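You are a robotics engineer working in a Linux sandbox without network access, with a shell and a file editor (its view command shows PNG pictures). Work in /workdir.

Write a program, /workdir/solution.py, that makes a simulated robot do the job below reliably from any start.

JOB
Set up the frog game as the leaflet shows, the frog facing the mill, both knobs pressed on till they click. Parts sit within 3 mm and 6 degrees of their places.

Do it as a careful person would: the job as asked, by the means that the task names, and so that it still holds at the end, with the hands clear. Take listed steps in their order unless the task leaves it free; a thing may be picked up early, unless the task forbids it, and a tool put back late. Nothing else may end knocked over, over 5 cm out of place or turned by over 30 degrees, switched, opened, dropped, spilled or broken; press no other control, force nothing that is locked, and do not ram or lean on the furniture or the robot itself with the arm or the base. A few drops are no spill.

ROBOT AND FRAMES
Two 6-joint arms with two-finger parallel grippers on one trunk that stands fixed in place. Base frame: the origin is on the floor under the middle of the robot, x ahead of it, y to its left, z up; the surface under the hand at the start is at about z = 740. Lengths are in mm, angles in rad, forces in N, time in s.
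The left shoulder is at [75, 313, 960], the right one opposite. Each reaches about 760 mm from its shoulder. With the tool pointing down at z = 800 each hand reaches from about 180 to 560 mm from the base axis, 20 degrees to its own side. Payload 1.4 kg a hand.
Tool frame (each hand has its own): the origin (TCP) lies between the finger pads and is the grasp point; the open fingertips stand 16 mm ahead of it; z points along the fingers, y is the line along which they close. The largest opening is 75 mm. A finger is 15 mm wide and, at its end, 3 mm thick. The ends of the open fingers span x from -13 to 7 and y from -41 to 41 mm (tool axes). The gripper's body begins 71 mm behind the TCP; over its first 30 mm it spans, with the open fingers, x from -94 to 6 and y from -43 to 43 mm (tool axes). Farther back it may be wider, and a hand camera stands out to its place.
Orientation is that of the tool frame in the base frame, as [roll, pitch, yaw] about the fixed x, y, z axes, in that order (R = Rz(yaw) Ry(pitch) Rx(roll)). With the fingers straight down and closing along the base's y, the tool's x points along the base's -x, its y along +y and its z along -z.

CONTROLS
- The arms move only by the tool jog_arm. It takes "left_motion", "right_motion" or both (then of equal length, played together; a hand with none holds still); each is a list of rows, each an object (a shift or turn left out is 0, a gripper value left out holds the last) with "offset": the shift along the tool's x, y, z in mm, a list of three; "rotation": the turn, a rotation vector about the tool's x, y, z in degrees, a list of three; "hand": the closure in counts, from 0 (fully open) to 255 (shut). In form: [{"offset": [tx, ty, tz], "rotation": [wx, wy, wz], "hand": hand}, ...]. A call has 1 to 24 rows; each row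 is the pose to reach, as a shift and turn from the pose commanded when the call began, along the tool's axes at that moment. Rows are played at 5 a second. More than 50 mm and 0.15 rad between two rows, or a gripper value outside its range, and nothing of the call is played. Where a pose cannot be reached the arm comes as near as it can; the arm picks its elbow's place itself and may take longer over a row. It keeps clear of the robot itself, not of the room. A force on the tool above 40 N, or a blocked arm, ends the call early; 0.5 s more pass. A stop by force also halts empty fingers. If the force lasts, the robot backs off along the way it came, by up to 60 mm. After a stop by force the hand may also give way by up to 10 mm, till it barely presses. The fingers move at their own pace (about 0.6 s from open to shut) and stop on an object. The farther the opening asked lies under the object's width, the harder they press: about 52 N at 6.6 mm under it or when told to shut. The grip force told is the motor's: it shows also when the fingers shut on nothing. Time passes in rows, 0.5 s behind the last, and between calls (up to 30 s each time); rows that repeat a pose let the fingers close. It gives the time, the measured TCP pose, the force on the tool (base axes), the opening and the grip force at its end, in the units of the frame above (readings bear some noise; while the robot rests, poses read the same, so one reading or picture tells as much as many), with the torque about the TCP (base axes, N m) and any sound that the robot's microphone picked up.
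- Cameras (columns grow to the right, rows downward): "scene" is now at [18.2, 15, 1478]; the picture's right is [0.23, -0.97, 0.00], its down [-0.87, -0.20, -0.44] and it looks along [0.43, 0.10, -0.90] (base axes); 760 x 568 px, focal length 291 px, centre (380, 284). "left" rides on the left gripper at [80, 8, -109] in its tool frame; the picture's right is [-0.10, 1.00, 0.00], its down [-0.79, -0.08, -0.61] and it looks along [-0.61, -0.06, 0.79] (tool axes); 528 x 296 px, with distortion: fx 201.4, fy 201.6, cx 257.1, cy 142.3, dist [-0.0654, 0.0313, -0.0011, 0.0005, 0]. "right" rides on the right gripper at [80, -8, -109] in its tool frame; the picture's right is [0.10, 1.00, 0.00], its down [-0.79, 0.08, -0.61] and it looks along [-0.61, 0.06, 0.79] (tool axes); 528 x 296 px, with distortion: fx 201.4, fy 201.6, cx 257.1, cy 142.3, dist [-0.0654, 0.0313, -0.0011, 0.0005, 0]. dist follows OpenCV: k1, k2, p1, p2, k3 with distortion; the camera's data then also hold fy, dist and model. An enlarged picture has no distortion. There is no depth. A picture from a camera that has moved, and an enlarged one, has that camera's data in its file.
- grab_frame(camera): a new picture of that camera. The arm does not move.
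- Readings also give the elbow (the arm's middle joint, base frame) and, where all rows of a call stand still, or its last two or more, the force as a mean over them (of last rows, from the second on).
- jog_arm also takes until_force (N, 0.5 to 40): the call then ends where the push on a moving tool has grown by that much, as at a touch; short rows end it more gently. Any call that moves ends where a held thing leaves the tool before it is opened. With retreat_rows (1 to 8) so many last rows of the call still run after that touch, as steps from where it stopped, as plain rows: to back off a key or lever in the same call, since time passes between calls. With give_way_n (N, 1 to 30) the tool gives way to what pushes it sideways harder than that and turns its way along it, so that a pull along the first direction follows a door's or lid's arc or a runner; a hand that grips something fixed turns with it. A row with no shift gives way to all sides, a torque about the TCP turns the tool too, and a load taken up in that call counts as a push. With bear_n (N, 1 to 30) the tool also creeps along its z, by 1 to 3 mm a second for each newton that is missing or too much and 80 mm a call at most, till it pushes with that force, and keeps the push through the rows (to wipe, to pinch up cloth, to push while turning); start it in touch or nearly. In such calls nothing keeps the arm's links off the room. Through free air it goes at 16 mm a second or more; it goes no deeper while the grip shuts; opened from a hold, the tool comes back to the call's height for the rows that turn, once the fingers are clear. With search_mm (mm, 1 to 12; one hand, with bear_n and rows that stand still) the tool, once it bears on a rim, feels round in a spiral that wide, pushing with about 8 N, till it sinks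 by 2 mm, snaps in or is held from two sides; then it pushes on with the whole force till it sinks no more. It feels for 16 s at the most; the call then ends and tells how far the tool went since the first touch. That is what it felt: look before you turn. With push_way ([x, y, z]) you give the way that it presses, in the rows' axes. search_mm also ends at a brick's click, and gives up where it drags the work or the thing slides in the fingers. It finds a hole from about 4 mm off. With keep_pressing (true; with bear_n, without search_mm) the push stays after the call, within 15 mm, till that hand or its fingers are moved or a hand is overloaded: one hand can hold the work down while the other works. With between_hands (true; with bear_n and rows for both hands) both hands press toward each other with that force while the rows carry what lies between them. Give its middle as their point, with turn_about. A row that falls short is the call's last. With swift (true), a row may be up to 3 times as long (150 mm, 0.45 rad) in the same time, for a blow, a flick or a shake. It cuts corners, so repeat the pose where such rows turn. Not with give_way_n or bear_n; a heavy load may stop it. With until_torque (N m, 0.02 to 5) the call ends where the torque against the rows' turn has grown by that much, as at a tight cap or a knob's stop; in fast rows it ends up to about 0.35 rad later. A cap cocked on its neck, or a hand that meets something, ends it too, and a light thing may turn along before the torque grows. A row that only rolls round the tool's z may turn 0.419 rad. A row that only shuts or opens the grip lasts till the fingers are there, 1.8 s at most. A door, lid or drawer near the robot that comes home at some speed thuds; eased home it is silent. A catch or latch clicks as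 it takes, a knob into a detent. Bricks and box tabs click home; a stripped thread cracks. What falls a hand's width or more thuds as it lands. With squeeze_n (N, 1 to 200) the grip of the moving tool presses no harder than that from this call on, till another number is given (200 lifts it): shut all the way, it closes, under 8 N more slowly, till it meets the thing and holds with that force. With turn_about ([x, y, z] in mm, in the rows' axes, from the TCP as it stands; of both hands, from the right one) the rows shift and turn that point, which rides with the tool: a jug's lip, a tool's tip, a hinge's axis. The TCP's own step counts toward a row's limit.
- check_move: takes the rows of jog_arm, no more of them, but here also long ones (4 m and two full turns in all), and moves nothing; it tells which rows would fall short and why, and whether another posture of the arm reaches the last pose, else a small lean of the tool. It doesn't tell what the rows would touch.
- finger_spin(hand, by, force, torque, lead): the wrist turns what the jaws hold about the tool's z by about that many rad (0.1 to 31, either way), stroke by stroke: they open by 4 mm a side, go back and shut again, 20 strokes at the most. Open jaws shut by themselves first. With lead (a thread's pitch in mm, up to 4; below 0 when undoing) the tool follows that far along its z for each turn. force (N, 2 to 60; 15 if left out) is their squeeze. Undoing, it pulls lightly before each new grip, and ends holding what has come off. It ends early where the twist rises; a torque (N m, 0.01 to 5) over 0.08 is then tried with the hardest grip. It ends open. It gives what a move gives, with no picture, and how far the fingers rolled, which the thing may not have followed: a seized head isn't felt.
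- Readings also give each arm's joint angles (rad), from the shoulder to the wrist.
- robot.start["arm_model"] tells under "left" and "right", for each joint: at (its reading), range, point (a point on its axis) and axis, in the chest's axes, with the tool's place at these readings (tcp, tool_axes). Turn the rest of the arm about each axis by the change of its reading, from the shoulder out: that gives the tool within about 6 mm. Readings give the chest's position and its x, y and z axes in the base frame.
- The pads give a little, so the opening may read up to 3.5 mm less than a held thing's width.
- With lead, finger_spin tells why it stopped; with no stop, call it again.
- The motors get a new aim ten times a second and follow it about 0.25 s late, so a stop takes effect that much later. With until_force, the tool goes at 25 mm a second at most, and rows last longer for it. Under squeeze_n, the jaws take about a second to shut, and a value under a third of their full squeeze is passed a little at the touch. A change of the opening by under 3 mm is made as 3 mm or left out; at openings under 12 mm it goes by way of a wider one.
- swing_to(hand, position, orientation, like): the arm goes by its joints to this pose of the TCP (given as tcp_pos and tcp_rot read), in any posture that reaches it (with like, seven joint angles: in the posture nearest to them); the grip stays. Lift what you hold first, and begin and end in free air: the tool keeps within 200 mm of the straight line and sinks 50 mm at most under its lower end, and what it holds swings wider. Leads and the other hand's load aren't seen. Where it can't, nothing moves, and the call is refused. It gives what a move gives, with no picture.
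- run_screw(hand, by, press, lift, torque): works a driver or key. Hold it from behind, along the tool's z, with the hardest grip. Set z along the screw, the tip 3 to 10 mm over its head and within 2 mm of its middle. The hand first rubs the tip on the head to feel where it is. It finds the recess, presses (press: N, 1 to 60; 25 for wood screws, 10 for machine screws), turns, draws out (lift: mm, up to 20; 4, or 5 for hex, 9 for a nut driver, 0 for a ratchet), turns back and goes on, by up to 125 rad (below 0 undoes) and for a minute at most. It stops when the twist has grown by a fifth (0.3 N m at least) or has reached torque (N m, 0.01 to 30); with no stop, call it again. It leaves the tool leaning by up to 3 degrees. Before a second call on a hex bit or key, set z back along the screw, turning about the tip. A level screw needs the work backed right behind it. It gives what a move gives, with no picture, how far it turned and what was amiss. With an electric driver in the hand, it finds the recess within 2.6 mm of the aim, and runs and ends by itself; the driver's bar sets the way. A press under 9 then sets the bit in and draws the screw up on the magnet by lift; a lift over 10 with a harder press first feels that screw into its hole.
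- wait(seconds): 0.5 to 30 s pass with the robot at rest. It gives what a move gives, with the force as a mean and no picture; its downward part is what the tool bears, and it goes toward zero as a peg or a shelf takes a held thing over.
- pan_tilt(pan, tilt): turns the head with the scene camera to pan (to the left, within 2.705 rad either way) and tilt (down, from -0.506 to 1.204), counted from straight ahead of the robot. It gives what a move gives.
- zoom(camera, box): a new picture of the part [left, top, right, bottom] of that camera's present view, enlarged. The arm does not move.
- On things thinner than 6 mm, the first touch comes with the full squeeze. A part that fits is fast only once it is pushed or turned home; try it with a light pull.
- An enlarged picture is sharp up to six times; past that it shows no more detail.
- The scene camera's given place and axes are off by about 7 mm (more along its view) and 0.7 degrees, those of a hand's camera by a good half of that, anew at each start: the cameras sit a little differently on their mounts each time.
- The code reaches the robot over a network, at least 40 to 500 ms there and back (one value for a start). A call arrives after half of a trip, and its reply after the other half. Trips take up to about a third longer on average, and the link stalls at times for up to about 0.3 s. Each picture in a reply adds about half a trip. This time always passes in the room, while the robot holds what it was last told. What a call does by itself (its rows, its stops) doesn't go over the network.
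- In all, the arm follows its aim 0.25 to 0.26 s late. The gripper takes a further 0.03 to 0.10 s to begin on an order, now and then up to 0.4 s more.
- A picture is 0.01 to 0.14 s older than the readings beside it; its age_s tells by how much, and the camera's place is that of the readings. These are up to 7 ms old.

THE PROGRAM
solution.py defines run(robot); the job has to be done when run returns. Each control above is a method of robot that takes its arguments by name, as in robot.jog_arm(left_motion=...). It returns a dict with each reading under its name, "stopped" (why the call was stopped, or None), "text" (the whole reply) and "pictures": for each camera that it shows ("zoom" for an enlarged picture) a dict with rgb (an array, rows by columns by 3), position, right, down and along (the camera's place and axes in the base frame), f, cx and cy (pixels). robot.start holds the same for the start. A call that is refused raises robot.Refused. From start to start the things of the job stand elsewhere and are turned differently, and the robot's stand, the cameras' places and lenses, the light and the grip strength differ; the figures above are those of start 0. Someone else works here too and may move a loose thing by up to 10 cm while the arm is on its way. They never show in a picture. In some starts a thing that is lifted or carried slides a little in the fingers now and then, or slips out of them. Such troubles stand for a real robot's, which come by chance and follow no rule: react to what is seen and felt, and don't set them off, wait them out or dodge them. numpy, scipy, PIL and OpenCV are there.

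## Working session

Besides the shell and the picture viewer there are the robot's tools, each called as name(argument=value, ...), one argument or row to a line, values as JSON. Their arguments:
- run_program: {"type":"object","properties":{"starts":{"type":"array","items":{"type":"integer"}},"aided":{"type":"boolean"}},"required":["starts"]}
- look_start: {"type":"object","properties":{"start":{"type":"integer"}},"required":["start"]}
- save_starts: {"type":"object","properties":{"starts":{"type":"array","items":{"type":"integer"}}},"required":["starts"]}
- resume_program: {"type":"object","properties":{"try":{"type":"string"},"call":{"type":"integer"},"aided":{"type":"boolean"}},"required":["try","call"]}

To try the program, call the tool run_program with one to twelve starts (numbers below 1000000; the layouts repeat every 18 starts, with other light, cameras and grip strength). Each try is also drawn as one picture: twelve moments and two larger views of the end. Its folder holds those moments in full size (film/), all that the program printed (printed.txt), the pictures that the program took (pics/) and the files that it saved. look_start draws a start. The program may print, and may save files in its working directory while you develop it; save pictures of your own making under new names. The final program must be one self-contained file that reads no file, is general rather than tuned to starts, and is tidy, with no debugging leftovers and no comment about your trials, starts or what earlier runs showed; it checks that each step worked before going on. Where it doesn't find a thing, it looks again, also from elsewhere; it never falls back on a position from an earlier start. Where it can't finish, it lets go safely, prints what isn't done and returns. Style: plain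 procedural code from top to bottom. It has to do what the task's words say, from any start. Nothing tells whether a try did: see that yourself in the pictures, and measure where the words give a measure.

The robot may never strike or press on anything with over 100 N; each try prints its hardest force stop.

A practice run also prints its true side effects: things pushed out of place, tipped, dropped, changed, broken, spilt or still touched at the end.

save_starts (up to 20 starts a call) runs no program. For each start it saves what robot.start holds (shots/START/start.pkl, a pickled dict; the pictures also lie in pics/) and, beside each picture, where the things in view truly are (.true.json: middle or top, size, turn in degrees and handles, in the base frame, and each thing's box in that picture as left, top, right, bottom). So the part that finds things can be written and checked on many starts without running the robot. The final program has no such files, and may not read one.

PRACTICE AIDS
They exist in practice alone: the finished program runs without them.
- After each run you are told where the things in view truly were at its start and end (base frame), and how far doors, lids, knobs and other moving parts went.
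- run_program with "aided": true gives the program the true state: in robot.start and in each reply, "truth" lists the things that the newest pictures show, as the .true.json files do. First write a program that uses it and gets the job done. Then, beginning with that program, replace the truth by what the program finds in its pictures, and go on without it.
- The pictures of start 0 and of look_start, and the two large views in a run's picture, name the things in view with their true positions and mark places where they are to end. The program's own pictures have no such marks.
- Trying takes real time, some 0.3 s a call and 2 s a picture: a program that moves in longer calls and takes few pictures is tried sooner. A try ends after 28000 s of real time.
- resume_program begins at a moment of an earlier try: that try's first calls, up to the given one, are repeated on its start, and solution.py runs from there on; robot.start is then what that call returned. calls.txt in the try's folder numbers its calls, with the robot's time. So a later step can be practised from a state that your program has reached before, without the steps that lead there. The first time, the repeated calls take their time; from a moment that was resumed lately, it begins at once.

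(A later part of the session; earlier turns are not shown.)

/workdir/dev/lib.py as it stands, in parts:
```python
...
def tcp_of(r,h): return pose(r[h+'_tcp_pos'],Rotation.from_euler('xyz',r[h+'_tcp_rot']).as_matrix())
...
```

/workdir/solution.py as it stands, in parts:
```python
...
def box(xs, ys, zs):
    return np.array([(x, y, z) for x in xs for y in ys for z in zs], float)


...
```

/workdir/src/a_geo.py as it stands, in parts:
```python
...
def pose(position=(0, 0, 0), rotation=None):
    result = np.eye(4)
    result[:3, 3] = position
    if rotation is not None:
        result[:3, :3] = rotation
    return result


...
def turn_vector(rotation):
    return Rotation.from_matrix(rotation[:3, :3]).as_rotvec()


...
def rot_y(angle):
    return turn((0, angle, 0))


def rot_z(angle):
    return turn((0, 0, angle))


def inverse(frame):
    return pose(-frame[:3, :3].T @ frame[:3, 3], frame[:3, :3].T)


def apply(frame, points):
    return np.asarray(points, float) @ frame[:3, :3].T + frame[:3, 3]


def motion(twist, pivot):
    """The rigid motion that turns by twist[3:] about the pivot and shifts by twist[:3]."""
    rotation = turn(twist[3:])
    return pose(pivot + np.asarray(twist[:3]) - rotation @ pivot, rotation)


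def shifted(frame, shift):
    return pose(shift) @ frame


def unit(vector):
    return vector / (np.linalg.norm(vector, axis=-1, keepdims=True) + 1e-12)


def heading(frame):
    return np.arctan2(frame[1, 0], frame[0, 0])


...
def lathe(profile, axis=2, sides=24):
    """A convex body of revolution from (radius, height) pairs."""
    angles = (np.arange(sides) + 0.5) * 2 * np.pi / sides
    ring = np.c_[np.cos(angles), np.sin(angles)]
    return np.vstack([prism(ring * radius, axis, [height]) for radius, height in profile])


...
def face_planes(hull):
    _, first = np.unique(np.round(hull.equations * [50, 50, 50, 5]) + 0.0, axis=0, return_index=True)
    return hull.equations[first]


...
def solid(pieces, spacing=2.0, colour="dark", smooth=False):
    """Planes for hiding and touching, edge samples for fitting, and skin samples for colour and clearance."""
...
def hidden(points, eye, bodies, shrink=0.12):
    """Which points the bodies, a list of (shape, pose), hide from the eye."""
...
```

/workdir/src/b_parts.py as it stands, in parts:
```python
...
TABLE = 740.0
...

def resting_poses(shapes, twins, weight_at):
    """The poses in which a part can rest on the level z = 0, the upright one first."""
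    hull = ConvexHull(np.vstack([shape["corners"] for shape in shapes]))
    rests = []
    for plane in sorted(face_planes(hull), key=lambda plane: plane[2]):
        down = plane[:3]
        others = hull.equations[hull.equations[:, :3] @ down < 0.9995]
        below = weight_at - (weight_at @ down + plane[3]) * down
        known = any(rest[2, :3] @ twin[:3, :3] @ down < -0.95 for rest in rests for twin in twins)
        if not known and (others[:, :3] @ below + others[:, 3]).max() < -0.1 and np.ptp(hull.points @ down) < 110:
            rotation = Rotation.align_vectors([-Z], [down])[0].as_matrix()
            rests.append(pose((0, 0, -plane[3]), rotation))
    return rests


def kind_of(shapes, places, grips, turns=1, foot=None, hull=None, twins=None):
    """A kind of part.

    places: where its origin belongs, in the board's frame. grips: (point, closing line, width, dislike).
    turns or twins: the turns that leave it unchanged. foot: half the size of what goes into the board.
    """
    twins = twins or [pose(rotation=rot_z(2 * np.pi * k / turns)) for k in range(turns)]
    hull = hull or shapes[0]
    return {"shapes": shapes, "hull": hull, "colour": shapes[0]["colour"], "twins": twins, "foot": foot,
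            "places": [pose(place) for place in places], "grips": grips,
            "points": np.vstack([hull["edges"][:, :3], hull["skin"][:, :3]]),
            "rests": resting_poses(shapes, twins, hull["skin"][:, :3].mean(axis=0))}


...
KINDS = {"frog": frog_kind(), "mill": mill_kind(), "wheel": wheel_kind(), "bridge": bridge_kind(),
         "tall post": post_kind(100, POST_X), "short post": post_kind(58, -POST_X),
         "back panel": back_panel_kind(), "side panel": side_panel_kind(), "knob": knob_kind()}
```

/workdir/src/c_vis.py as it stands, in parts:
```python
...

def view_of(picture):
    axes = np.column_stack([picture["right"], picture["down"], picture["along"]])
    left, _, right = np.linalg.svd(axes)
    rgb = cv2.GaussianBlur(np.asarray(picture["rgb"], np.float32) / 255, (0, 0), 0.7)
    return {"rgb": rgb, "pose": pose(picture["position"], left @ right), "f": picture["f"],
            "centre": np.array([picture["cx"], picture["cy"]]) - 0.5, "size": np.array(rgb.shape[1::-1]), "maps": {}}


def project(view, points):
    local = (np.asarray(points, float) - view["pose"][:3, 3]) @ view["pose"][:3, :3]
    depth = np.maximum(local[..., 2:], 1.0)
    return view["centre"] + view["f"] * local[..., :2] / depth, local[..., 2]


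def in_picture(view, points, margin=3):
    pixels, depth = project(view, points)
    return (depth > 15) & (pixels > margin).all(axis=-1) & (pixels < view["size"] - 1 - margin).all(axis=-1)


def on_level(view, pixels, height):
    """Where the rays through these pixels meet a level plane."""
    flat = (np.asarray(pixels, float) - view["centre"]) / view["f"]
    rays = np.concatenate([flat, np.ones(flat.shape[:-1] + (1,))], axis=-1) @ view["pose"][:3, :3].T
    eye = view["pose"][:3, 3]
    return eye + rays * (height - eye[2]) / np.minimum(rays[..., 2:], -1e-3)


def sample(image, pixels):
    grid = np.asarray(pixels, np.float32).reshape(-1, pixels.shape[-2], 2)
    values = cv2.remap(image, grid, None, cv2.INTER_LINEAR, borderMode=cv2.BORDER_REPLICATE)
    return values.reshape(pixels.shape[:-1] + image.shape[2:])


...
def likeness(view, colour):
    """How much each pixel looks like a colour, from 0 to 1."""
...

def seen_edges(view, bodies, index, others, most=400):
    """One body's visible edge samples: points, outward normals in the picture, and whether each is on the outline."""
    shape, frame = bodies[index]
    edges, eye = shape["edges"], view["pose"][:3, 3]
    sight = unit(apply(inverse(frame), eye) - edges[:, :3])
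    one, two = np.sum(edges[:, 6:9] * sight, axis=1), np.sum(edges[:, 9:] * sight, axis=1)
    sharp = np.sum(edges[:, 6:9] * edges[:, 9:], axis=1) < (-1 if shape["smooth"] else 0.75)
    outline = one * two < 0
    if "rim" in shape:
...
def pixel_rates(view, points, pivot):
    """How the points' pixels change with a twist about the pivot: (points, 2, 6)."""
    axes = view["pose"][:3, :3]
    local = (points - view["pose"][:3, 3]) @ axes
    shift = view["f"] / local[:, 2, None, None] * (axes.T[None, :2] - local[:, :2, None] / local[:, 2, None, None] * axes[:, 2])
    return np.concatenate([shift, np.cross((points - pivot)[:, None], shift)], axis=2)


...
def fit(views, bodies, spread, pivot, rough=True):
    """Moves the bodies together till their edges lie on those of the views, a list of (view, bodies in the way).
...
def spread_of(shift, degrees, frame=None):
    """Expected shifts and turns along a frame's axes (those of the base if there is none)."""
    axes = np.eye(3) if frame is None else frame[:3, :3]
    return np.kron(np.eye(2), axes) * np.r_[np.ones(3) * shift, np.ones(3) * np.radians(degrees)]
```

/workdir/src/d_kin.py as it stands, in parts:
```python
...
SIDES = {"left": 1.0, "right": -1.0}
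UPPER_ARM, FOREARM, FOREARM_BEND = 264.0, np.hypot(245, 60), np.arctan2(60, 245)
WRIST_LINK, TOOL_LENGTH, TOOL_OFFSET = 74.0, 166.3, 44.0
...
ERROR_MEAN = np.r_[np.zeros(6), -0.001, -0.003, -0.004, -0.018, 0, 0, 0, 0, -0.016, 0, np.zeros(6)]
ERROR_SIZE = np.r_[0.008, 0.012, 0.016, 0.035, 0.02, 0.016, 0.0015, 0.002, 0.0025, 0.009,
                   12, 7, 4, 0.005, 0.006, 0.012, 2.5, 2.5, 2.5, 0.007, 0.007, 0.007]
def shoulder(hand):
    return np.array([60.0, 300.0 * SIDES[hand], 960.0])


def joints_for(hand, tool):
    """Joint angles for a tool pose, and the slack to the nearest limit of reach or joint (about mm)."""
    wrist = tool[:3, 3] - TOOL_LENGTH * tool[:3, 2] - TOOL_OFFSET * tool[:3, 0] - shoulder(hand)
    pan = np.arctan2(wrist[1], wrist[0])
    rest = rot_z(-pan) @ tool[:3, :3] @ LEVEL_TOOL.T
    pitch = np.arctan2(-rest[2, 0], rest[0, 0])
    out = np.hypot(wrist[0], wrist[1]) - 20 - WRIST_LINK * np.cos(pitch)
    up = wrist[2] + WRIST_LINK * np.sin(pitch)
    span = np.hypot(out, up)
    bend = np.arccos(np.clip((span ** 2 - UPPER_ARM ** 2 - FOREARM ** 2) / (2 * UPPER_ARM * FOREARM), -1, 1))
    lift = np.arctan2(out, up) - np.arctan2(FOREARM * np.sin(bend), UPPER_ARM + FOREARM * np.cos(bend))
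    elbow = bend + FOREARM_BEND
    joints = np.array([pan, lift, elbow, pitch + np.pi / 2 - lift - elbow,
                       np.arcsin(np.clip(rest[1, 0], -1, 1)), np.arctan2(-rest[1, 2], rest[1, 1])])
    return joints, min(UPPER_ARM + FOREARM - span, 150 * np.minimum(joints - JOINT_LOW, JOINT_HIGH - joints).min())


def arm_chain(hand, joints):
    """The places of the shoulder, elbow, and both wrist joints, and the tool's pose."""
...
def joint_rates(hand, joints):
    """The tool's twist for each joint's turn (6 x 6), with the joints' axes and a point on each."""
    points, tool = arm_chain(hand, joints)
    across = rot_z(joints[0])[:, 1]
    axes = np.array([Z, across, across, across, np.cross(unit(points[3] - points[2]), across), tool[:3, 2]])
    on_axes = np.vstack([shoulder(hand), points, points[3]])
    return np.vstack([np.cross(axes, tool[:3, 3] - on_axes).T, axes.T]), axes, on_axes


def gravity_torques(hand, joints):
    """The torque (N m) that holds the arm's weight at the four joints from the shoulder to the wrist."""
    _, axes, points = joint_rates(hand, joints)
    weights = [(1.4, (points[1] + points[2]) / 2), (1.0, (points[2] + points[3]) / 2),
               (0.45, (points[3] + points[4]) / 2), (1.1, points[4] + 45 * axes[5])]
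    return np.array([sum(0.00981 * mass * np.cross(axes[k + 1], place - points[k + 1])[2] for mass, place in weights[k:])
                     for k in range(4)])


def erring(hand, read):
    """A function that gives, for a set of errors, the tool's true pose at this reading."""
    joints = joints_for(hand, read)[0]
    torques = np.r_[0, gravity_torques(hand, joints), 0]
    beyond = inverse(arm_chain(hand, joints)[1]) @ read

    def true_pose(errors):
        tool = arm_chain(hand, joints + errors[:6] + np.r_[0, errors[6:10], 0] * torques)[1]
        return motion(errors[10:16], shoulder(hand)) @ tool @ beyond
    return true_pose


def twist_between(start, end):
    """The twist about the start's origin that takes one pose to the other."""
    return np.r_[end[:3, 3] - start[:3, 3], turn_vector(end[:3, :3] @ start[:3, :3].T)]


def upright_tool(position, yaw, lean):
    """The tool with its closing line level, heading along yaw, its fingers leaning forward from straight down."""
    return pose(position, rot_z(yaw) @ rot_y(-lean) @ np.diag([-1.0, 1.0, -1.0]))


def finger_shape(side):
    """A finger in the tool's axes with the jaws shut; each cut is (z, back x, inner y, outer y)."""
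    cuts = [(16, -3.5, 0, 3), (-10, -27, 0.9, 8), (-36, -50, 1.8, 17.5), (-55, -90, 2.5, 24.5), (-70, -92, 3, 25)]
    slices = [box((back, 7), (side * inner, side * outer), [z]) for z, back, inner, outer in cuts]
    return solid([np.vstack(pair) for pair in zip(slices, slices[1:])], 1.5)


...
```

```bash
cd /workdir; cp src/d_kin.py dev/old_kin.py; python - <<'E'
s=open('src/b_parts.py').read()
a=s.index('def resting_poses'); b=s.index('def kind_of')
s=s[:a]+'''def resting_poses(shapes, twins, weight_at):
    """The poses in which a part can rest on the level z = 0, the upright one first."""
    hull = ConvexHull(np.vstack([shape["corners"] for shape in shapes]))
    rests = [pose((0, 0, -hull.min_bound[2]))]
    for plane in face_planes(hull):
        if not any(rest[2, :3] @ twin[:3, :3] @ plane[:3] < -0.95 for rest in rests for twin in twins):
            rest = pose((0, 0, -plane[3]), Rotation.align_vectors([-Z], [plane[:3]])[0].as_matrix())
            corners, weight = apply(rest, hull.points), apply(rest, weight_at)
            stand = ConvexHull(corners[corners[:, 2] < 0.5, :2], qhull_options="QJ").equations
            if (stand[:, :2] @ weight[:2] + stand[:, 2]).max() < -0.1 * weight[2]:
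                rests.append(rest)
    return rests


'''+s[b:]
open('src/b_parts.py','w').write(s)
s=open('src/d_kin.py').read()
a=s.index('def gravity_torques'); b=s.index('def twist_between')
s=s[:a]+'''def gravity_torques(hand, joints):
    """The torque (N m) that holds the arm's weight at the four joints from the shoulder to the wrist."""
    points, tool = arm_chain(hand, joints)
    middles = np.vstack([(points[:3] + points[1:]) / 2, points[3] + 45 * tool[:3, 2]])
    weights = 0.00981 * np.array([1.4, 1.0, 0.45, 1.1])
    across = np.array([-np.sin(joints[0]), np.cos(joints[0]), 0])
    axes = np.array([across, across, across, np.cross(unit(points[3] - points[2]), across)])
    levers = np.array([weights[k:] @ (middles[k:] - points[k]) for k in range(4)])
    return axes[:, 0] * levers[:, 1] - axes[:, 1] * levers[:, 0]


def joint_errors(errors, torques):
    return errors[:6] + np.r_[0, errors[6:10] * torques, 0]


def erring_tool(hand, joints, errors, torques):
    """Where the tool truly is at these joint readings, given the arm's errors."""
    return motion(errors[10:16], shoulder(hand)) @ arm_chain(hand, joints + joint_errors(errors, torques))[1]


'''+s[b:]
s=s.replace('''    """The tool's twist for each joint's turn (6 x 6), with the joints' axes and a point on each."""''','''    """The tool's twist for each joint's turn (6 x 6)."""''').replace('axes.T]), axes, on_axes','axes.T])')
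a=s.index('def finger_shape')
s=s[:a]+'''def finger_shape(side, spacing):
    """A finger in the tool's axes with the jaws shut; each cut is (z, back x, inner y, outer y)."""
    cuts = [(16, -3.5, 0, 2.6), (-10, -27, 0.9, 7.4), (-36, -50, 1.8, 16.5), (-55, -90, 2.5, 23.5), (-70, -92, 3, 24)]
    slices = [box((back, 7), (side * inner, side * outer), [z]) for z, back, inner, outer in cuts]
    return solid([np.vstack(pair) for pair in zip(slices, slices[1:])], spacing)


def outer_points(shape):
    return np.vstack([shape["corners"], shape["edges"][:, :3], shape["skin"][:, :3]])


FINGERS = {side: finger_shape(side, 1.5) for side in (1, -1)}
FINGER_POINTS = {side: outer_points(finger_shape(side, 5)) for side in (1, -1)}
HAND_BODY = solid([box((-96, 8), (-45, 45), (-94, -68)), lathe([(32, -94), (32, -200)], sides=8) + (-TOOL_OFFSET, 0, 0),
                   box((-94, -70), (-16, 16), (-114, -94))], 9)
HAND_CAMERAS = {hand: solid([box((-20, 80), (4 * side, 12 * side), (-130, -120)),
                             apply(pose((88, 8 * side, -121), rot_y(-0.66)), box((-12, 12), (-13, 13), (-12, 12)))], 5)
                for hand, side in SIDES.items()}
BODY_POINTS = {hand: np.vstack([outer_points(HAND_BODY), outer_points(HAND_CAMERAS[hand])]) for hand in SIDES}
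LINKS = [solid([lathe([(radius, -30), (radius, length + 30)], sides=8)], 20)
         for radius, length in ((55, UPPER_ARM), (62, FOREARM), (42, WRIST_LINK))]
ROBOT_PLATE = (solid([box((-200, 160), (-420, 420), (TABLE, 900))], 50), np.eye(4))
LENS = np.array([80.0, 0.0, -109.0])
PAD = np.array([-2.0, 0.0, 4.0])
WIDEST = 75.0


def fingers_at(tool, opening):
    return [(shape, tool @ pose((0, side * opening / 2, 0))) for side, shape in FINGERS.items()]


def hand_points(hand, opening):
    return np.vstack([BODY_POINTS[hand]] + [points + side * opening / 2 * Y for side, points in FINGER_POINTS.items()])


def links_at(hand, joints):
    points = arm_chain(hand, joints)[0]
    across = rot_z(joints[0])[:, 1]
    return [(link, pose(a, np.column_stack([np.cross(across, unit(b - a)), across, unit(b - a)])))
            for link, a, b in zip(LINKS, points, points[1:])]
'''
open('src/d_kin.py','w').write(s)
E
cat > src/e_arm.py <<'E'

# ---------------------------------------------------------------- moving the arms

STIFFNESS = np.array([200.0, 200.0, 200.0, 12.0, 12.0, 12.0])  # of the joints, N m / rad
WORLD = {}
ARMS = {hand: {"errors": ERROR_MEAN, "doubt": np.diag(ERROR_SIZE ** 2), "sightings": [], "sag": np.zeros(6),
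               "part": None, "hold": None} for hand in SIDES}


class Setback(Exception):
    """A step did not work; the text says why."""


def take_readings(reply):
    for hand, arm in ARMS.items():
        if hand + "_tcp_pos" in reply:
            arm["read"] = pose(reply[hand + "_tcp_pos"], Rotation.from_euler("xyz", reply[hand + "_tcp_rot"]).as_matrix())
            arm["joints"] = joints_for(hand, arm["read"])[0]
            arm["opening"], arm["force"] = reply[hand + "_grip_width"], np.array(reply[hand + "_wrist_force"])
    return reply


def tool_at(hand, joints=None):
    """The tool's true pose at these joint readings, or at the present ones."""
    joints = ARMS[hand]["joints"] if joints is None else joints
    return erring_tool(hand, joints, ARMS[hand]["errors"], gravity_torques(hand, joints))


def reach(hand, tool):
    """Joint readings that put the tool roughly at this true pose, and their slack."""
    return joints_for(hand, ARMS[hand]["from foot"] @ tool, ARMS[hand]["errors"][:6])


def joints_at(hand, tool):
    """Joint readings that put the tool at this true pose."""
    rough = joints = reach(hand, tool)[0]
    for _ in range(2):
        joints = rough - np.r_[0, ARMS[hand]["errors"][6:10] * gravity_torques(hand, joints), 0]
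    return joints


def yielding(hand, joints, force):
    """How far the joints' aims have to lie beyond the joints for the tool to push with this force."""
    return joint_rates(hand, joints)[:3].T @ np.asarray(force, float) / 1000 / STIFFNESS


def hold_still(hand):
    """Names the arm's aim outright, since rows only count from the last aim."""
    arm = ARMS[hand]
    arm["aim"] = arm["read"]
    try:
        take_readings(WORLD["robot"].swing_to(hand=hand, position=arm["aim"][:3, 3].tolist(),
                                              orientation=Rotation.from_matrix(arm["aim"][:3, :3]).as_euler("xyz").tolist()))
    except WORLD["robot"].Refused:
        pass


def paced(hand, way, step):
    """Joint aims along a way from the arm's present aim, so close that the tool moves a step at most between two."""
    corners = np.array([joints_for(hand, ARMS[hand]["aim"])[0]] + list(way))
    fine = np.vstack([corners[:1]] + [np.linspace(a, b, 2 + int(np.abs(b - a).max() / 0.05))[1:] for a, b in zip(corners, corners[1:])])
    tools = [arm_chain(hand, joints)[1] for joints in fine]
    twists = np.array([twist_between(a, b) for a, b in zip(tools, tools[1:])])
    lengths = np.maximum(np.linalg.norm(twists[:, :3], axis=1) / step, np.linalg.norm(twists[:, 3:], axis=1) / min(0.125, step / 220))
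    marks = np.r_[0, np.cumsum(lengths + 1e-6)]
    stops = np.linspace(0, marks[-1], int(np.ceil(marks[-1])) + 1)[1:]
    return list(np.column_stack([np.interp(stops, marks, column) for column in fine.T]))


def play(aims, opening=None):
    """Plays lists of joint aims, one for each hand named, as rows; a stop is a setback."""
    count = max(len(rows) for rows in aims.values())
    for first in range(0, count, 24):
        motions = {}
        for hand, rows in aims.items():
            tools = [arm_chain(hand, rows[min(k, len(rows) - 1)])[1] for k in range(first, min(count, first + 24))]
            steps = [inverse(ARMS[hand]["aim"]) @ tool for tool in tools]
            grip = {} if opening is None else {"hand": int(np.clip((WIDEST - opening) / 0.294, 0, 255))}
            motions[hand + "_motion"] = [{"offset": step[:3, 3].tolist(), "rotation": np.degrees(turn_vector(step)).tolist(), **grip}
                                         for step in steps]
            ARMS[hand]["aim"] = tools[-1]
        reply = take_readings(WORLD["robot"].jog_arm(**motions))
        if reply["stopped"]:
            for hand in aims:
                hold_still(hand)
            raise Setback("the arm stopped: %s" % reply["stopped"])


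def straight(hand, tools, start=None):
    """The joint aims that take the tool in straight lines through these true poses."""
    way = []
    for a, b in zip([tool_at(hand) if start is None else start] + tools, tools):
        twist = twist_between(a, b)
        count = 1 + int(max(np.linalg.norm(twist[:3]) / 12, np.linalg.norm(twist[3:]) / 0.1))
        way += [joints_at(hand, motion(twist * k / count, a[:3, 3]) @ a) + ARMS[hand]["sag"] for k in range(1, count + 1)]
    return way


def move(hand, tools, step=14.0, opening=None):
    play({hand: paced(hand, straight(hand, tools), step)}, opening)


def settle(hand, tool, within=1.2):
    """Makes up for the arm's sag till the tool rests this near a true pose; returns how near it got."""
    arm, wanted = ARMS[hand], joints_at(hand, tool)
    for tries in range(4):
        twist = twist_between(tool_at(hand), tool)
        miss = max(np.linalg.norm(twist[:3]), 100 * np.linalg.norm(twist[3:]))
        if miss < within or tries == 3:
            return miss
        aim = joints_for(hand, arm["aim"])[0] + (0.9 if miss > 3 else 0.6) * (wanted - arm["joints"])
        arm["sag"] = np.clip(aim - wanted, -0.08, 0.08)
        play({hand: paced(hand, [wanted + arm["sag"]], 8)})


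def set_fingers(hand, opening):
    play({hand: [joints_for(hand, ARMS[hand]["aim"])[0]] * 2}, opening)
E
python - <<'E'
s=open('/workdir/src/d_kin.py').read()
s=s.replace('def joints_for(hand, tool):','def joints_for(hand, tool, offsets=0.0):').replace('''np.arctan2(-rest[1, 2], rest[1, 1])])
''','''np.arctan2(-rest[1, 2], rest[1, 1])]) - offsets
''')
open('/workdir/src/d_kin.py','w').write(s)
E
cd dev; python - <<'E'
from lib import *
for n,k in KINDS.items(): print(n,[(np.round(-r[2,:3],2).tolist(),float(round(r[2,3],1))) for r in k['rests']])
print(len(hand_points('left',30)))
q=joints_for('left',upright_tool((400,200,900),.3,.4))[0]; print(gravity_torques('left',q))
import timeit; T=upright_tool((400,200,900),.3,.4)
print(timeit.timeit(lambda: joints_for('left',T),number=1000),timeit.timeit(lambda: gravity_torques('left',q),number=1000),timeit.timeit(lambda: arm_chain('left',q),number=1000))
exec(open('old_kin.py').read()); print(gravity_torques('left',q))
E
```

```text
frog [([-0.0, -0.0, -1.0], -0.0), ([-0.97, -0.0, -0.24], 25.2), ([-0.04, -0.99, 0.09], 24.0), ([-0.04, 0.99, 0.09], 24.0), ([0.73, -0.0, 0.68], 39.3)]
mill [([-0.0, -0.0, -1.0], -0.0), ([-0.93, -0.0, 0.37], 24.9), ([0.0, -0.0, 1.0], 46.0)]
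wheel [([-0.0, -0.0, -1.0], 13.4)]
bridge [([-0.0, -0.0, -1.0], -0.0), ([-1.0, -0.0, -0.0], 9.0), ([-0.0, -0.1, 1.0], 53.7)]
tall post [([-0.0, -0.0, -1.0], -0.0), ([-1.0, -0.0, -0.0], 12.0)]
short post [([-0.0, -0.0, -1.0], -0.0), ([-1.0, -0.0, -0.0], 12.0), ([0.0, -0.0, 1.0], 58.0)]
back panel [([-0.0, -0.0, -1.0], -0.0), ([-1.0, -0.0, -0.0], 3.0), ([1.0, -0.0, -0.0], 3.0)]
side panel [([-0.0, -0.0, -1.0], -0.0), ([-0.0, -1.0, -0.0], 3.0), ([0.0, 1.0, -0.0], 3.0)]
knob [([-0.0, -0.0, -1.0], -0.0), ([-1.0, -0.0, -0.08], 11.9), ([0.0, -0.0, 1.0], 29.0)]
1124
[-6.91 -5.28 -0.46  0.1 ]
0.05769928500012611 0.20456813700002385 0.10029103900023983
[-6.91 -5.28 -0.46  0.1 ]
```

```bash
cd /workdir; python - <<'E'
s=open('src/c_vis.py').read()
s=s.replace('def view_of(picture):','def view_of(picture, gains=1.0):').replace('''np.asarray(picture["rgb"], np.float32) / 255, (0, 0), 0.7)''','''np.asarray(picture["rgb"], np.float32) * np.float32(gains / 255), (0, 0), 0.7)''')
s=s.replace('''def seen_edges(''','''def silhouette(view, bodies, corner=(0, 0), size=None):
    """The pixels that the bodies cover, in a window of the picture or in all of it."""
    mask = np.zeros((view["size"] if size is None else size)[::-1], np.uint8)
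    for shape, frame in bodies:
        for piece in shape["pieces"]:
            pixels, depth = project(view, apply(frame, piece))
            if (depth > 15).sum() > 2:
                outline = np.clip(pixels[depth > 15] - corner, -5000, 5000)
                cv2.fillConvexPoly(mask, cv2.convexHull((outline * 16).astype(np.int32)), 1, shift=4)
    return mask


def seen_edges(''')
open('src/c_vis.py','w').write(s)
E
cat > src/f_see.py <<'E'

# ---------------------------------------------------------------- seeing

AREA = box((200, 830), (-590, 590), (TABLE, TABLE + 60))
SCENE_RATIO = 6.0
PARTS = []


def bodies_of(part, frame=None):
    return [(shape, part["pose"] if frame is None else frame) for shape in part["kind"]["shapes"]]


def corners_of(part):
    return apply(part["pose"], part["kind"]["hull"]["corners"])


def known_parts(but=None):
    return [part for part in PARTS if part is not but and part["pose"] is not None]


def furniture():
    return [(shape, WORLD[name]) for name, shape in (("board", BOARD), ("rack", RACK)) if name in WORLD]


def robot_bodies():
    bodies = []
    for hand, arm in ARMS.items():
        tool = tool_at(hand)
        bodies += fingers_at(tool, arm["opening"]) + [(HAND_BODY, tool), (HAND_CAMERAS[hand], tool)]
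        bodies += links_at(hand, arm["joints"] + arm["errors"][:6])
    return bodies


def in_the_way(view, but=None):
    """All known bodies that may hide a part, or the board, from this view."""
    bodies = [body for part in known_parts(but) for body in bodies_of(part)] + furniture()[1 if but is None else 0:]
    return bodies + [(shape, frame) for shape, frame in robot_bodies() if shape is not HAND_CAMERAS.get(view["camera"])]


def enlarged(camera, whole, points, margin):
    """An enlarged view of the points, or of all that the camera sees; whole is its plain view."""
    size = whole["size"]
    middle, half = size / 2, size / 2
    if points is not None:
        pixels = project(whole, points)[0]
        middle = (pixels.max(axis=0) + pixels.min(axis=0)) / 2
        half = size * np.clip(((np.ptp(pixels, axis=0) / 2 + margin) / size).max(), 0.5 / SCENE_RATIO, 0.5)
        middle = np.clip(middle, half, size - half)
    reply = WORLD["robot"].zoom(camera=camera, box=[int(round(edge)) for edge in np.r_[middle - half, middle + half]])
    return dict(view_of(reply["pictures"]["zoom"], WORLD["gains"][camera]), camera=camera)


def scene_view(points, margin=8):
    view = enlarged("scene", WORLD["overview"], points, margin)
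    view["pose"] = WORLD["scene error"] @ view["pose"]
    return view


def camera_at(hand, joints, errors, torques):
    """The tool's pose as its camera would have it, if that sat on its mount as told."""
    return erring_tool(hand, joints, errors, torques) @ motion(errors[16:], LENS)


def hand_camera(hand):
    arm = ARMS[hand]
    return camera_at(hand, arm["joints"], arm["errors"], gravity_torques(hand, arm["joints"])) @ arm["mount"]["pose"]


def hand_view(hand, points=None, margin=25):
    arm = ARMS[hand]
    view = enlarged(hand, dict(arm["mount"], pose=hand_camera(hand)), points, margin)
    arm["joints"] = joints_for(hand, view["pose"] @ inverse(arm["mount"]["pose"]))[0]
    view["pose"] = hand_camera(hand)
    return view


def grey_gains(view):
    """The gains that make the table look grey in this view."""
    spots = box(np.linspace(200, 720, 27), np.linspace(-640, 640, 65), [TABLE])
    colours = sample(view["rgb"], project(view, spots[in_picture(view, spots)])[0])
    if len(colours) < 50:
        return np.ones(3)
    grey = np.median(colours, axis=0)
    return grey.mean() / grey


def set_errors(hand, errors):
    ARMS[hand].update({"errors": errors, "from foot": inverse(motion(errors[10:16], shoulder(hand)))})


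def sight_board(hand):
    """Learns the arm's errors from its camera's view of the board; returns whether the board was made out."""
    arm, view = ARMS[hand], hand_view(hand)
    joints, errors = arm["joints"], arm["errors"]
    torques = gravity_torques(hand, joints)
    expected = camera_at(hand, joints, errors, torques)
    rates = np.column_stack([twist_between(expected, camera_at(hand, joints, errors + step, torques)) * 100
                             for step in np.diag(ERROR_SIZE / 100)])
    unexplained = spread_of(0.5, 0.12) ** 2
    doubt = rates @ (arm["doubt"] / np.outer(ERROR_SIZE, ERROR_SIZE)) @ rates.T + unexplained
    spread = np.linalg.cholesky(doubt) * (1.3 if len(arm["sightings"]) < 2 else 2.5)
    shift, share, scatter = fit([(view, in_the_way(view))], [(BOARD, WORLD["board"])], spread, expected[:3, 3])
    log("sight", hand, share, twist_between(expected, inverse(shift) @ expected) * [1, 1, 1, 57, 57, 57], np.sqrt(np.diag(scatter)[:3]))
    if share < 0.55:
        return False
    arm["sightings"].append((joints, torques, inverse(shift) @ expected, scatter, rates))
    # The newest sighting counts most, so that the errors are right where the arm now is.
    weights = [np.linalg.inv(seen[3] + unexplained * (0.1 if seen is arm["sightings"][-1] else 1)) for seen in arm["sightings"]]
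    knowledge = np.eye(len(errors)) + sum(seen[4].T @ weight @ seen[4] for seen, weight in zip(arm["sightings"], weights))
    for _ in range(3):
        pull = sum(seen[4].T @ weight @ twist_between(camera_at(hand, seen[0], errors, seen[1]), seen[2])
                   for seen, weight in zip(arm["sightings"], weights))
        errors = errors + ERROR_SIZE * np.linalg.solve(knowledge, pull - (errors - ERROR_MEAN) / ERROR_SIZE)
    arm["doubt"] = np.linalg.inv(knowledge) * np.outer(ERROR_SIZE, ERROR_SIZE)
    set_errors(hand, errors)
    return True


def evidence(view, colour, but=None):
    """Per pixel, how much it speaks for a yet unknown thing of this colour."""
    value = likeness(view, colour) - 0.4
    bodies = in_the_way(view, but or {})
    value = np.where(silhouette(view, bodies) > 0, np.maximum(value, -0.04), value)
    alike = silhouette(view, [body for body in bodies if body[0]["colour"] == colour or (colour == "brown" and body[0] is RACK)])
    if colour == "brown":
        top = {"pieces": [BOARD["corners"][BOARD["corners"][:, 2] == 0]]}
        alike |= silhouette(view, [(BOARD, WORLD["board"])]) - silhouette(view, [(top, WORLD["board"])]) == 1
    return np.where(cv2.dilate(alike, np.ones((3, 3), np.uint8)) > 0, -0.04, value).astype(np.float32)


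def level_under(point):
    if "board" in WORLD and (np.abs(apply(inverse(WORLD["board"]), point)[:2]) < BOARD_HALF).all():
        return WORLD["board"][2, 3]
    return TABLE


def guesses(view, value, shape, stances):
    """Where the shape, in one of its stances on a level, covers most of the evidence: (score, pose), the best first."""
    value = np.where(silhouette(view, [({"pieces": [AREA]}, np.eye(4))]) > 0, value, np.minimum(value, 0))
    _, _, blobs, middles = cv2.connectedComponentsWithStats(cv2.dilate((value > 0.1).astype(np.uint8), np.ones((3, 3), np.uint8)))
    found = []
    for index in [k for k in np.argsort(-blobs[:, 4]) if k and blobs[k, 4] > 40][:7]:
        for stance in stances:
            height = apply(stance, shape["middle"])[2]
            spot = on_level(view, middles[index], TABLE + height)
            spot = on_level(view, middles[index], level_under(spot) + height)
            frame = shifted(stance, spot - apply(stance, shape["middle"]))
            pixels = project(view, apply(frame, shape["corners"]))[0]
            corner, size = np.floor(pixels.min(axis=0)), np.ceil(np.ptp(pixels, axis=0)).astype(int) + 2
            window = np.maximum(blobs[index, 2:4], size) + size // 2 + 4
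            start = np.round(blobs[index, :2] + (blobs[index, 2:4] - window) / 2)
            patch = cv2.getRectSubPix(value, tuple(int(n) for n in window), tuple(start + (window - 1) / 2))
            scores = cv2.matchTemplate(patch, silhouette(view, [(shape, frame)], corner, size).astype(np.float32), cv2.TM_CCORR)
            _, score, _, best = cv2.minMaxLoc(scores)
            frame = shifted(frame, on_level(view, middles[index] + start + best - corner, spot[2]) - spot)
            if frame[0, 3] < AREA[:, 0].max() - 20:
                found.append((score, frame))
    return sorted(found, key=lambda guess: -guess[0])


def stances_of(kind, rests):
    stances = []
    for rest in rests:
        for angle in np.radians(np.arange(-180, 180, 15)):
            stance = pose(rotation=rot_z(angle)) @ rest
            if all(np.abs(stance @ twin - other).max() > 0.01 for other in stances for twin in kind["twins"]):
                stances.append(stance)
    return stances


def cover(view, part, frame):
    """The share of the part's visible skin that shows its colour, and the share that is visible."""
    shape, eye = part["kind"]["shapes"][0], view["pose"][:3, 3]
    points, normals = apply(frame, shape["skin"][:, :3]), shape["skin"][:, 3:] @ frame[:3, :3].T
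    points = points[(np.sum(normals * unit(eye - points), axis=1) > 0.2) & ~hidden(points, eye, bodies_of(part, frame))]
    seen = points[in_picture(view, points) & ~hidden(points, eye, in_the_way(view, part), shrink=-1.5)]
    if len(seen) < 5:
        return 0.0, 0.0
    return float(np.mean(sample(likeness(view, shape["colour"]), project(view, seen)[0]) > 0.3)), len(seen) / len(points)


def fit_part(part, frame, views, spread, pivot=None):
    """The part's pose in the views, starting from this frame, and how well it fits there, from 0 to 1."""
    pivot = apply(frame, part["kind"]["hull"]["middle"]) if pivot is None else pivot
    shift, share, _ = fit([(view, in_the_way(view, part)) for view in views], bodies_of(part, frame), spread, pivot)
    coloured = max(cover(view, part, shift @ frame)[0] for view in views)
    return shift @ frame, share * min(1.0, coloured / 0.7)


def find_parts(view):
    """Looks in a wide view for the parts whose places are unknown, and checks each find in an enlarged one."""
    dismissed = np.zeros(view["size"][::-1], bool)
    for lying in (False, True):
        for colour in ("green", "red", "blue", "yellow", "brown"):
            for _ in range(8):
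                lost = {part["name"]: part for part in PARTS if part["pose"] is None and part["kind"]["colour"] == colour}
                if not lost:
                    break
                value, found = np.where(dismissed, np.float32(-0.04), evidence(view, colour)), []
                for part in lost.values():
                    kind = part["kind"]
                    rests = kind["rests"] if lying else [shifted(kind["rests"][0], 5 * Z * ("panel" in part["name"]))]
                    found += [guess + (part,) for guess in guesses(view, value, kind["shapes"][0], stances_of(kind, rests))]
                found = sorted([guess for guess in found if guess[0] > 8], key=lambda guess: -guess[0])
                if not found:
                    break
                if not confirm(found, lying):
                    dismissed |= silhouette(view, bodies_of(found[0][2], found[0][1])) > 0
            dismissed[:] = False
            if "rack" not in WORLD and colour == "green":
                place_rack()


def confirm(found, lying):
    """Fits the best few guesses at the best one's spot to an enlarged view, and notes the one that fits."""
    best_score, best_frame, best_part = found[0]
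    spot = apply(best_frame, best_part["kind"]["hull"]["middle"])
    view = scene_view(apply(best_frame, best_part["kind"]["hull"]["corners"]))
    tried, fits = [], []
    for score, frame, part in found:
        kind = part["kind"]
        near = np.linalg.norm(apply(frame, kind["hull"]["middle"]) - spot) < 35
        new = all(other is not part or np.linalg.norm(turn_vector(inverse(before) @ frame @ twin)) > 0.35
                  for other, before in tried for twin in kind["twins"])
        if near and new and score > 0.6 * best_score and len(tried) < (8 if lying else 4):
            tried.append((part, frame))
            frame, share = fit_part(part, frame, [view], spread_of((3.5, 3.5, 0.5), (4, 4, 9) if lying else (0.4, 0.4, 9)))
            fits.append((share + 0.25 * score / best_score, share, frame, part))
    _, share, frame, part = max(fits, key=lambda result: result[0])
    log("confirm", part["name"], best_score, frame[:3, 3], np.degrees(heading(frame)), [(f[3]["name"][:5], round(f[1], 2)) for f in fits])
    if share > 0.5:
        part["pose"] = frame
        if part["name"] == "back panel":
            face_writing(part, view)
    return share > 0.5


def face_writing(part, view):
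    """Turns the back panel's pose so that the side with the white writing is its -x side."""
    near_side = np.sign(apply(inverse(part["pose"]), view["pose"][:3, 3])[0])
    points = apply(part["pose"], box([3 * near_side], np.arange(-110, 110, 2), np.arange(40, 76, 2)))
    points = points[~hidden(points, view["pose"][:3, 3], in_the_way(view, part))]
    palest = sample(view["rgb"], project(view, points)[0]).min(axis=1)
    written = np.mean(palest > 1.5 * np.median(palest) + 0.05)
    log("writing", written, near_side)
    if (written > 0.03) == (near_side > 0):
        part["pose"] = part["pose"] @ pose(rotation=rot_z(np.pi))


def place_rack():
    panels = [part["pose"] for part in known_parts() if "panel" in part["name"]]
    if len(panels) == 3:
        middle = np.mean([frame[:3, 3] for frame in panels], axis=0)
        WORLD["rack"] = pose((middle[0], middle[1], TABLE), rot_z(heading(panels[-1])))


def find_board(view):
    """Fits the board, free in all directions, to enlarged views; returns its pose as the scene camera has it."""
    stances = [pose(BOARD_HEIGHT * Z, rot_z(angle)) for angle in np.radians(np.arange(-30, 31, 6))]
    value = (likeness(view, "pale") - 0.4).astype(np.float32)
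    for _, frame in guesses(view, value, BOARD, stances)[:25:4]:
        close = scene_view(apply(frame, BOARD["corners"]), 12)
        for spread in (spread_of((8, 8, 7), (0.7, 0.7, 3)), spread_of((2, 2, 6), 0.6)):
            shift, share, _ = fit([(close, in_the_way(close))], [(BOARD, frame)], spread, frame[:3, 3])
            frame = shift @ frame
        log("board", frame[:3, 3], np.degrees(turn_vector(frame)), share)
        if share > 0.6:
            return frame
    raise Setback("the board was not found")


def follow_board(spread=1.5):
    """Notes where the board now lies; returns the view that was taken."""
    frame = WORLD["board"]
    view = scene_view(np.vstack([apply(frame, BOARD["corners"]), apply(frame, box((-100, 100), (-140, 140), [110]))]), 3 + spread)
    shift, share, _ = fit([(view, in_the_way(view))], [(BOARD, frame)],
                          spread_of((spread, spread, 0.02), (0.005, 0.005, spread / 3)), frame[:3, 3])
    log("follow board", (shift @ frame)[:3, 3], np.degrees(heading(shift @ frame)), share)
    if share < 0.6:
        if spread < 20:
            return follow_board(4 * spread)
        raise Setback("the board was lost from sight")
    WORLD["board"] = pose(np.r_[(shift @ frame)[:2, 3], TABLE + BOARD_HEIGHT], rot_z(heading(shift @ frame)))
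    for part in PARTS:
        if part["place"] is not None:
            part["pose"] = WORLD["board"] @ inverse(frame) @ part["pose"]
    return view
E
cat > src/y_dev.py <<'E'

import time
DEV = {"file": None, "t0": time.time()}


def log(*items):
    def show(item):
        if isinstance(item, np.ndarray):
            return np.array2string(item, precision=1, suppress_small=True, max_line_width=250)
        return "%.2f" % item if isinstance(item, (float, np.floating)) else str(item)
    print("%4.0f" % time.process_time(), *map(show, items), file=DEV["file"], flush=True)
E
cd dev; cat > looks.py <<'E'
from lib import *
# design of the first looks: predicted doubt at working poses
st=pickle.load(open('/workdir/shots/1/start.pkl','rb')); B=pose((550,-15,774))
def rates(h,q):
    t=gravity_torques(h,q); e=camera_at(h,q,ERROR_MEAN,t); T=erring_tool(h,q,ERROR_MEAN,t)
    return e,np.column_stack([twist_between(e,camera_at(h,q,ERROR_MEAN+s,t))*100 for s in np.diag(ERROR_SIZE/100)]),np.column_stack([twist_between(T,erring_tool(h,q,ERROR_MEAN+s,t))*100 for s in np.diag(ERROR_SIZE/100)])
h='left'; m=view_of(st['pictures'][h]); m['pose']=inverse(tcp_of(st,h))@m['pose']; m['f']=196
dice=np.random.default_rng(0); C=[]
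while len(C)<500:
    p=np.round(dice.uniform((260,-100,860),(680,480,1000))/10)*10; yaw=round(dice.uniform(-2,1.2),1); lean=round(dice.uniform(-.4,.9),1)
    T=upright_tool(p,yaw,lean); q,sl=joints_for(h,T)
    if sl<30: continue
    low=apply(T,hand_points(h,75))
    if low[:,2].min()<(900 if low[:,1].max()>170 else 840) or low[:,0].min()<190 or low[:,0].max()>690 or low[:,1].min()<-190: continue
    e,J,_=rates(h,q); v=dict(m,pose=e@m['pose'])
    P,n,o=seen_edges(v,[(BOARD,B)],0,fingers_at(T,75)+[(HAND_BODY,T)])
    if len(P)<300 or np.linalg.norm(e@m['pose'][:,3]-B[:,3])>430: continue
    R=np.einsum('pk,pkj->pj',n,pixel_rates(v,P,e[:3,3])); I=R.T@R*60/len(P)/.36
    W=np.linalg.inv(np.linalg.inv(I)+spread_of(.5,.12)**2); C.append((p,yaw,lean,J.T@W@J))
work=[rates(h,joints_for(h,upright_tool(p,y,l))[0])[2][:3] for p,y,l in [((740,300,820),0,1),((600,430,820),.2,.6),((300,300,780),0,0),((450,440,780),.6,.2),((500,-150,820),-.8,.7),((300,130,800),0,0),((500,130,820),0,.2),((350,0,800),-1.5,.2)]]
K=np.eye(22); ch=[]
score=lambda K: np.mean([np.trace(J@np.linalg.solve(K,J.T)) for J in work])**.5
for k in range(9):
    c=min(C,key=lambda c:score(K+c[3])); K=K+c[3]; print(c[:3],round(score(K),2))
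E
python looks.py
```

```text
(array([580.,  20., 880.]), -0.3, 0.7) 5.69
(array([350., 160., 920.]), -2.0, 0.4) 3.7
(array([350.,  30., 880.]), 0.5, -0.3) 2.48
(array([430.,  80., 870.]), 0.4, 0.9) 2.03
(array([280.,  30., 870.]), -1.5, -0.2) 1.7
(array([600., 230., 940.]), -1.0, 0.8) 1.48
(array([410., 240., 940.]), -1.9, -0.4) 1.37
(array([310., 170., 930.]), 1.0, -0.4) 1.29
(array([330., -90., 980.]), -0.6, 0.8) 1.21
```

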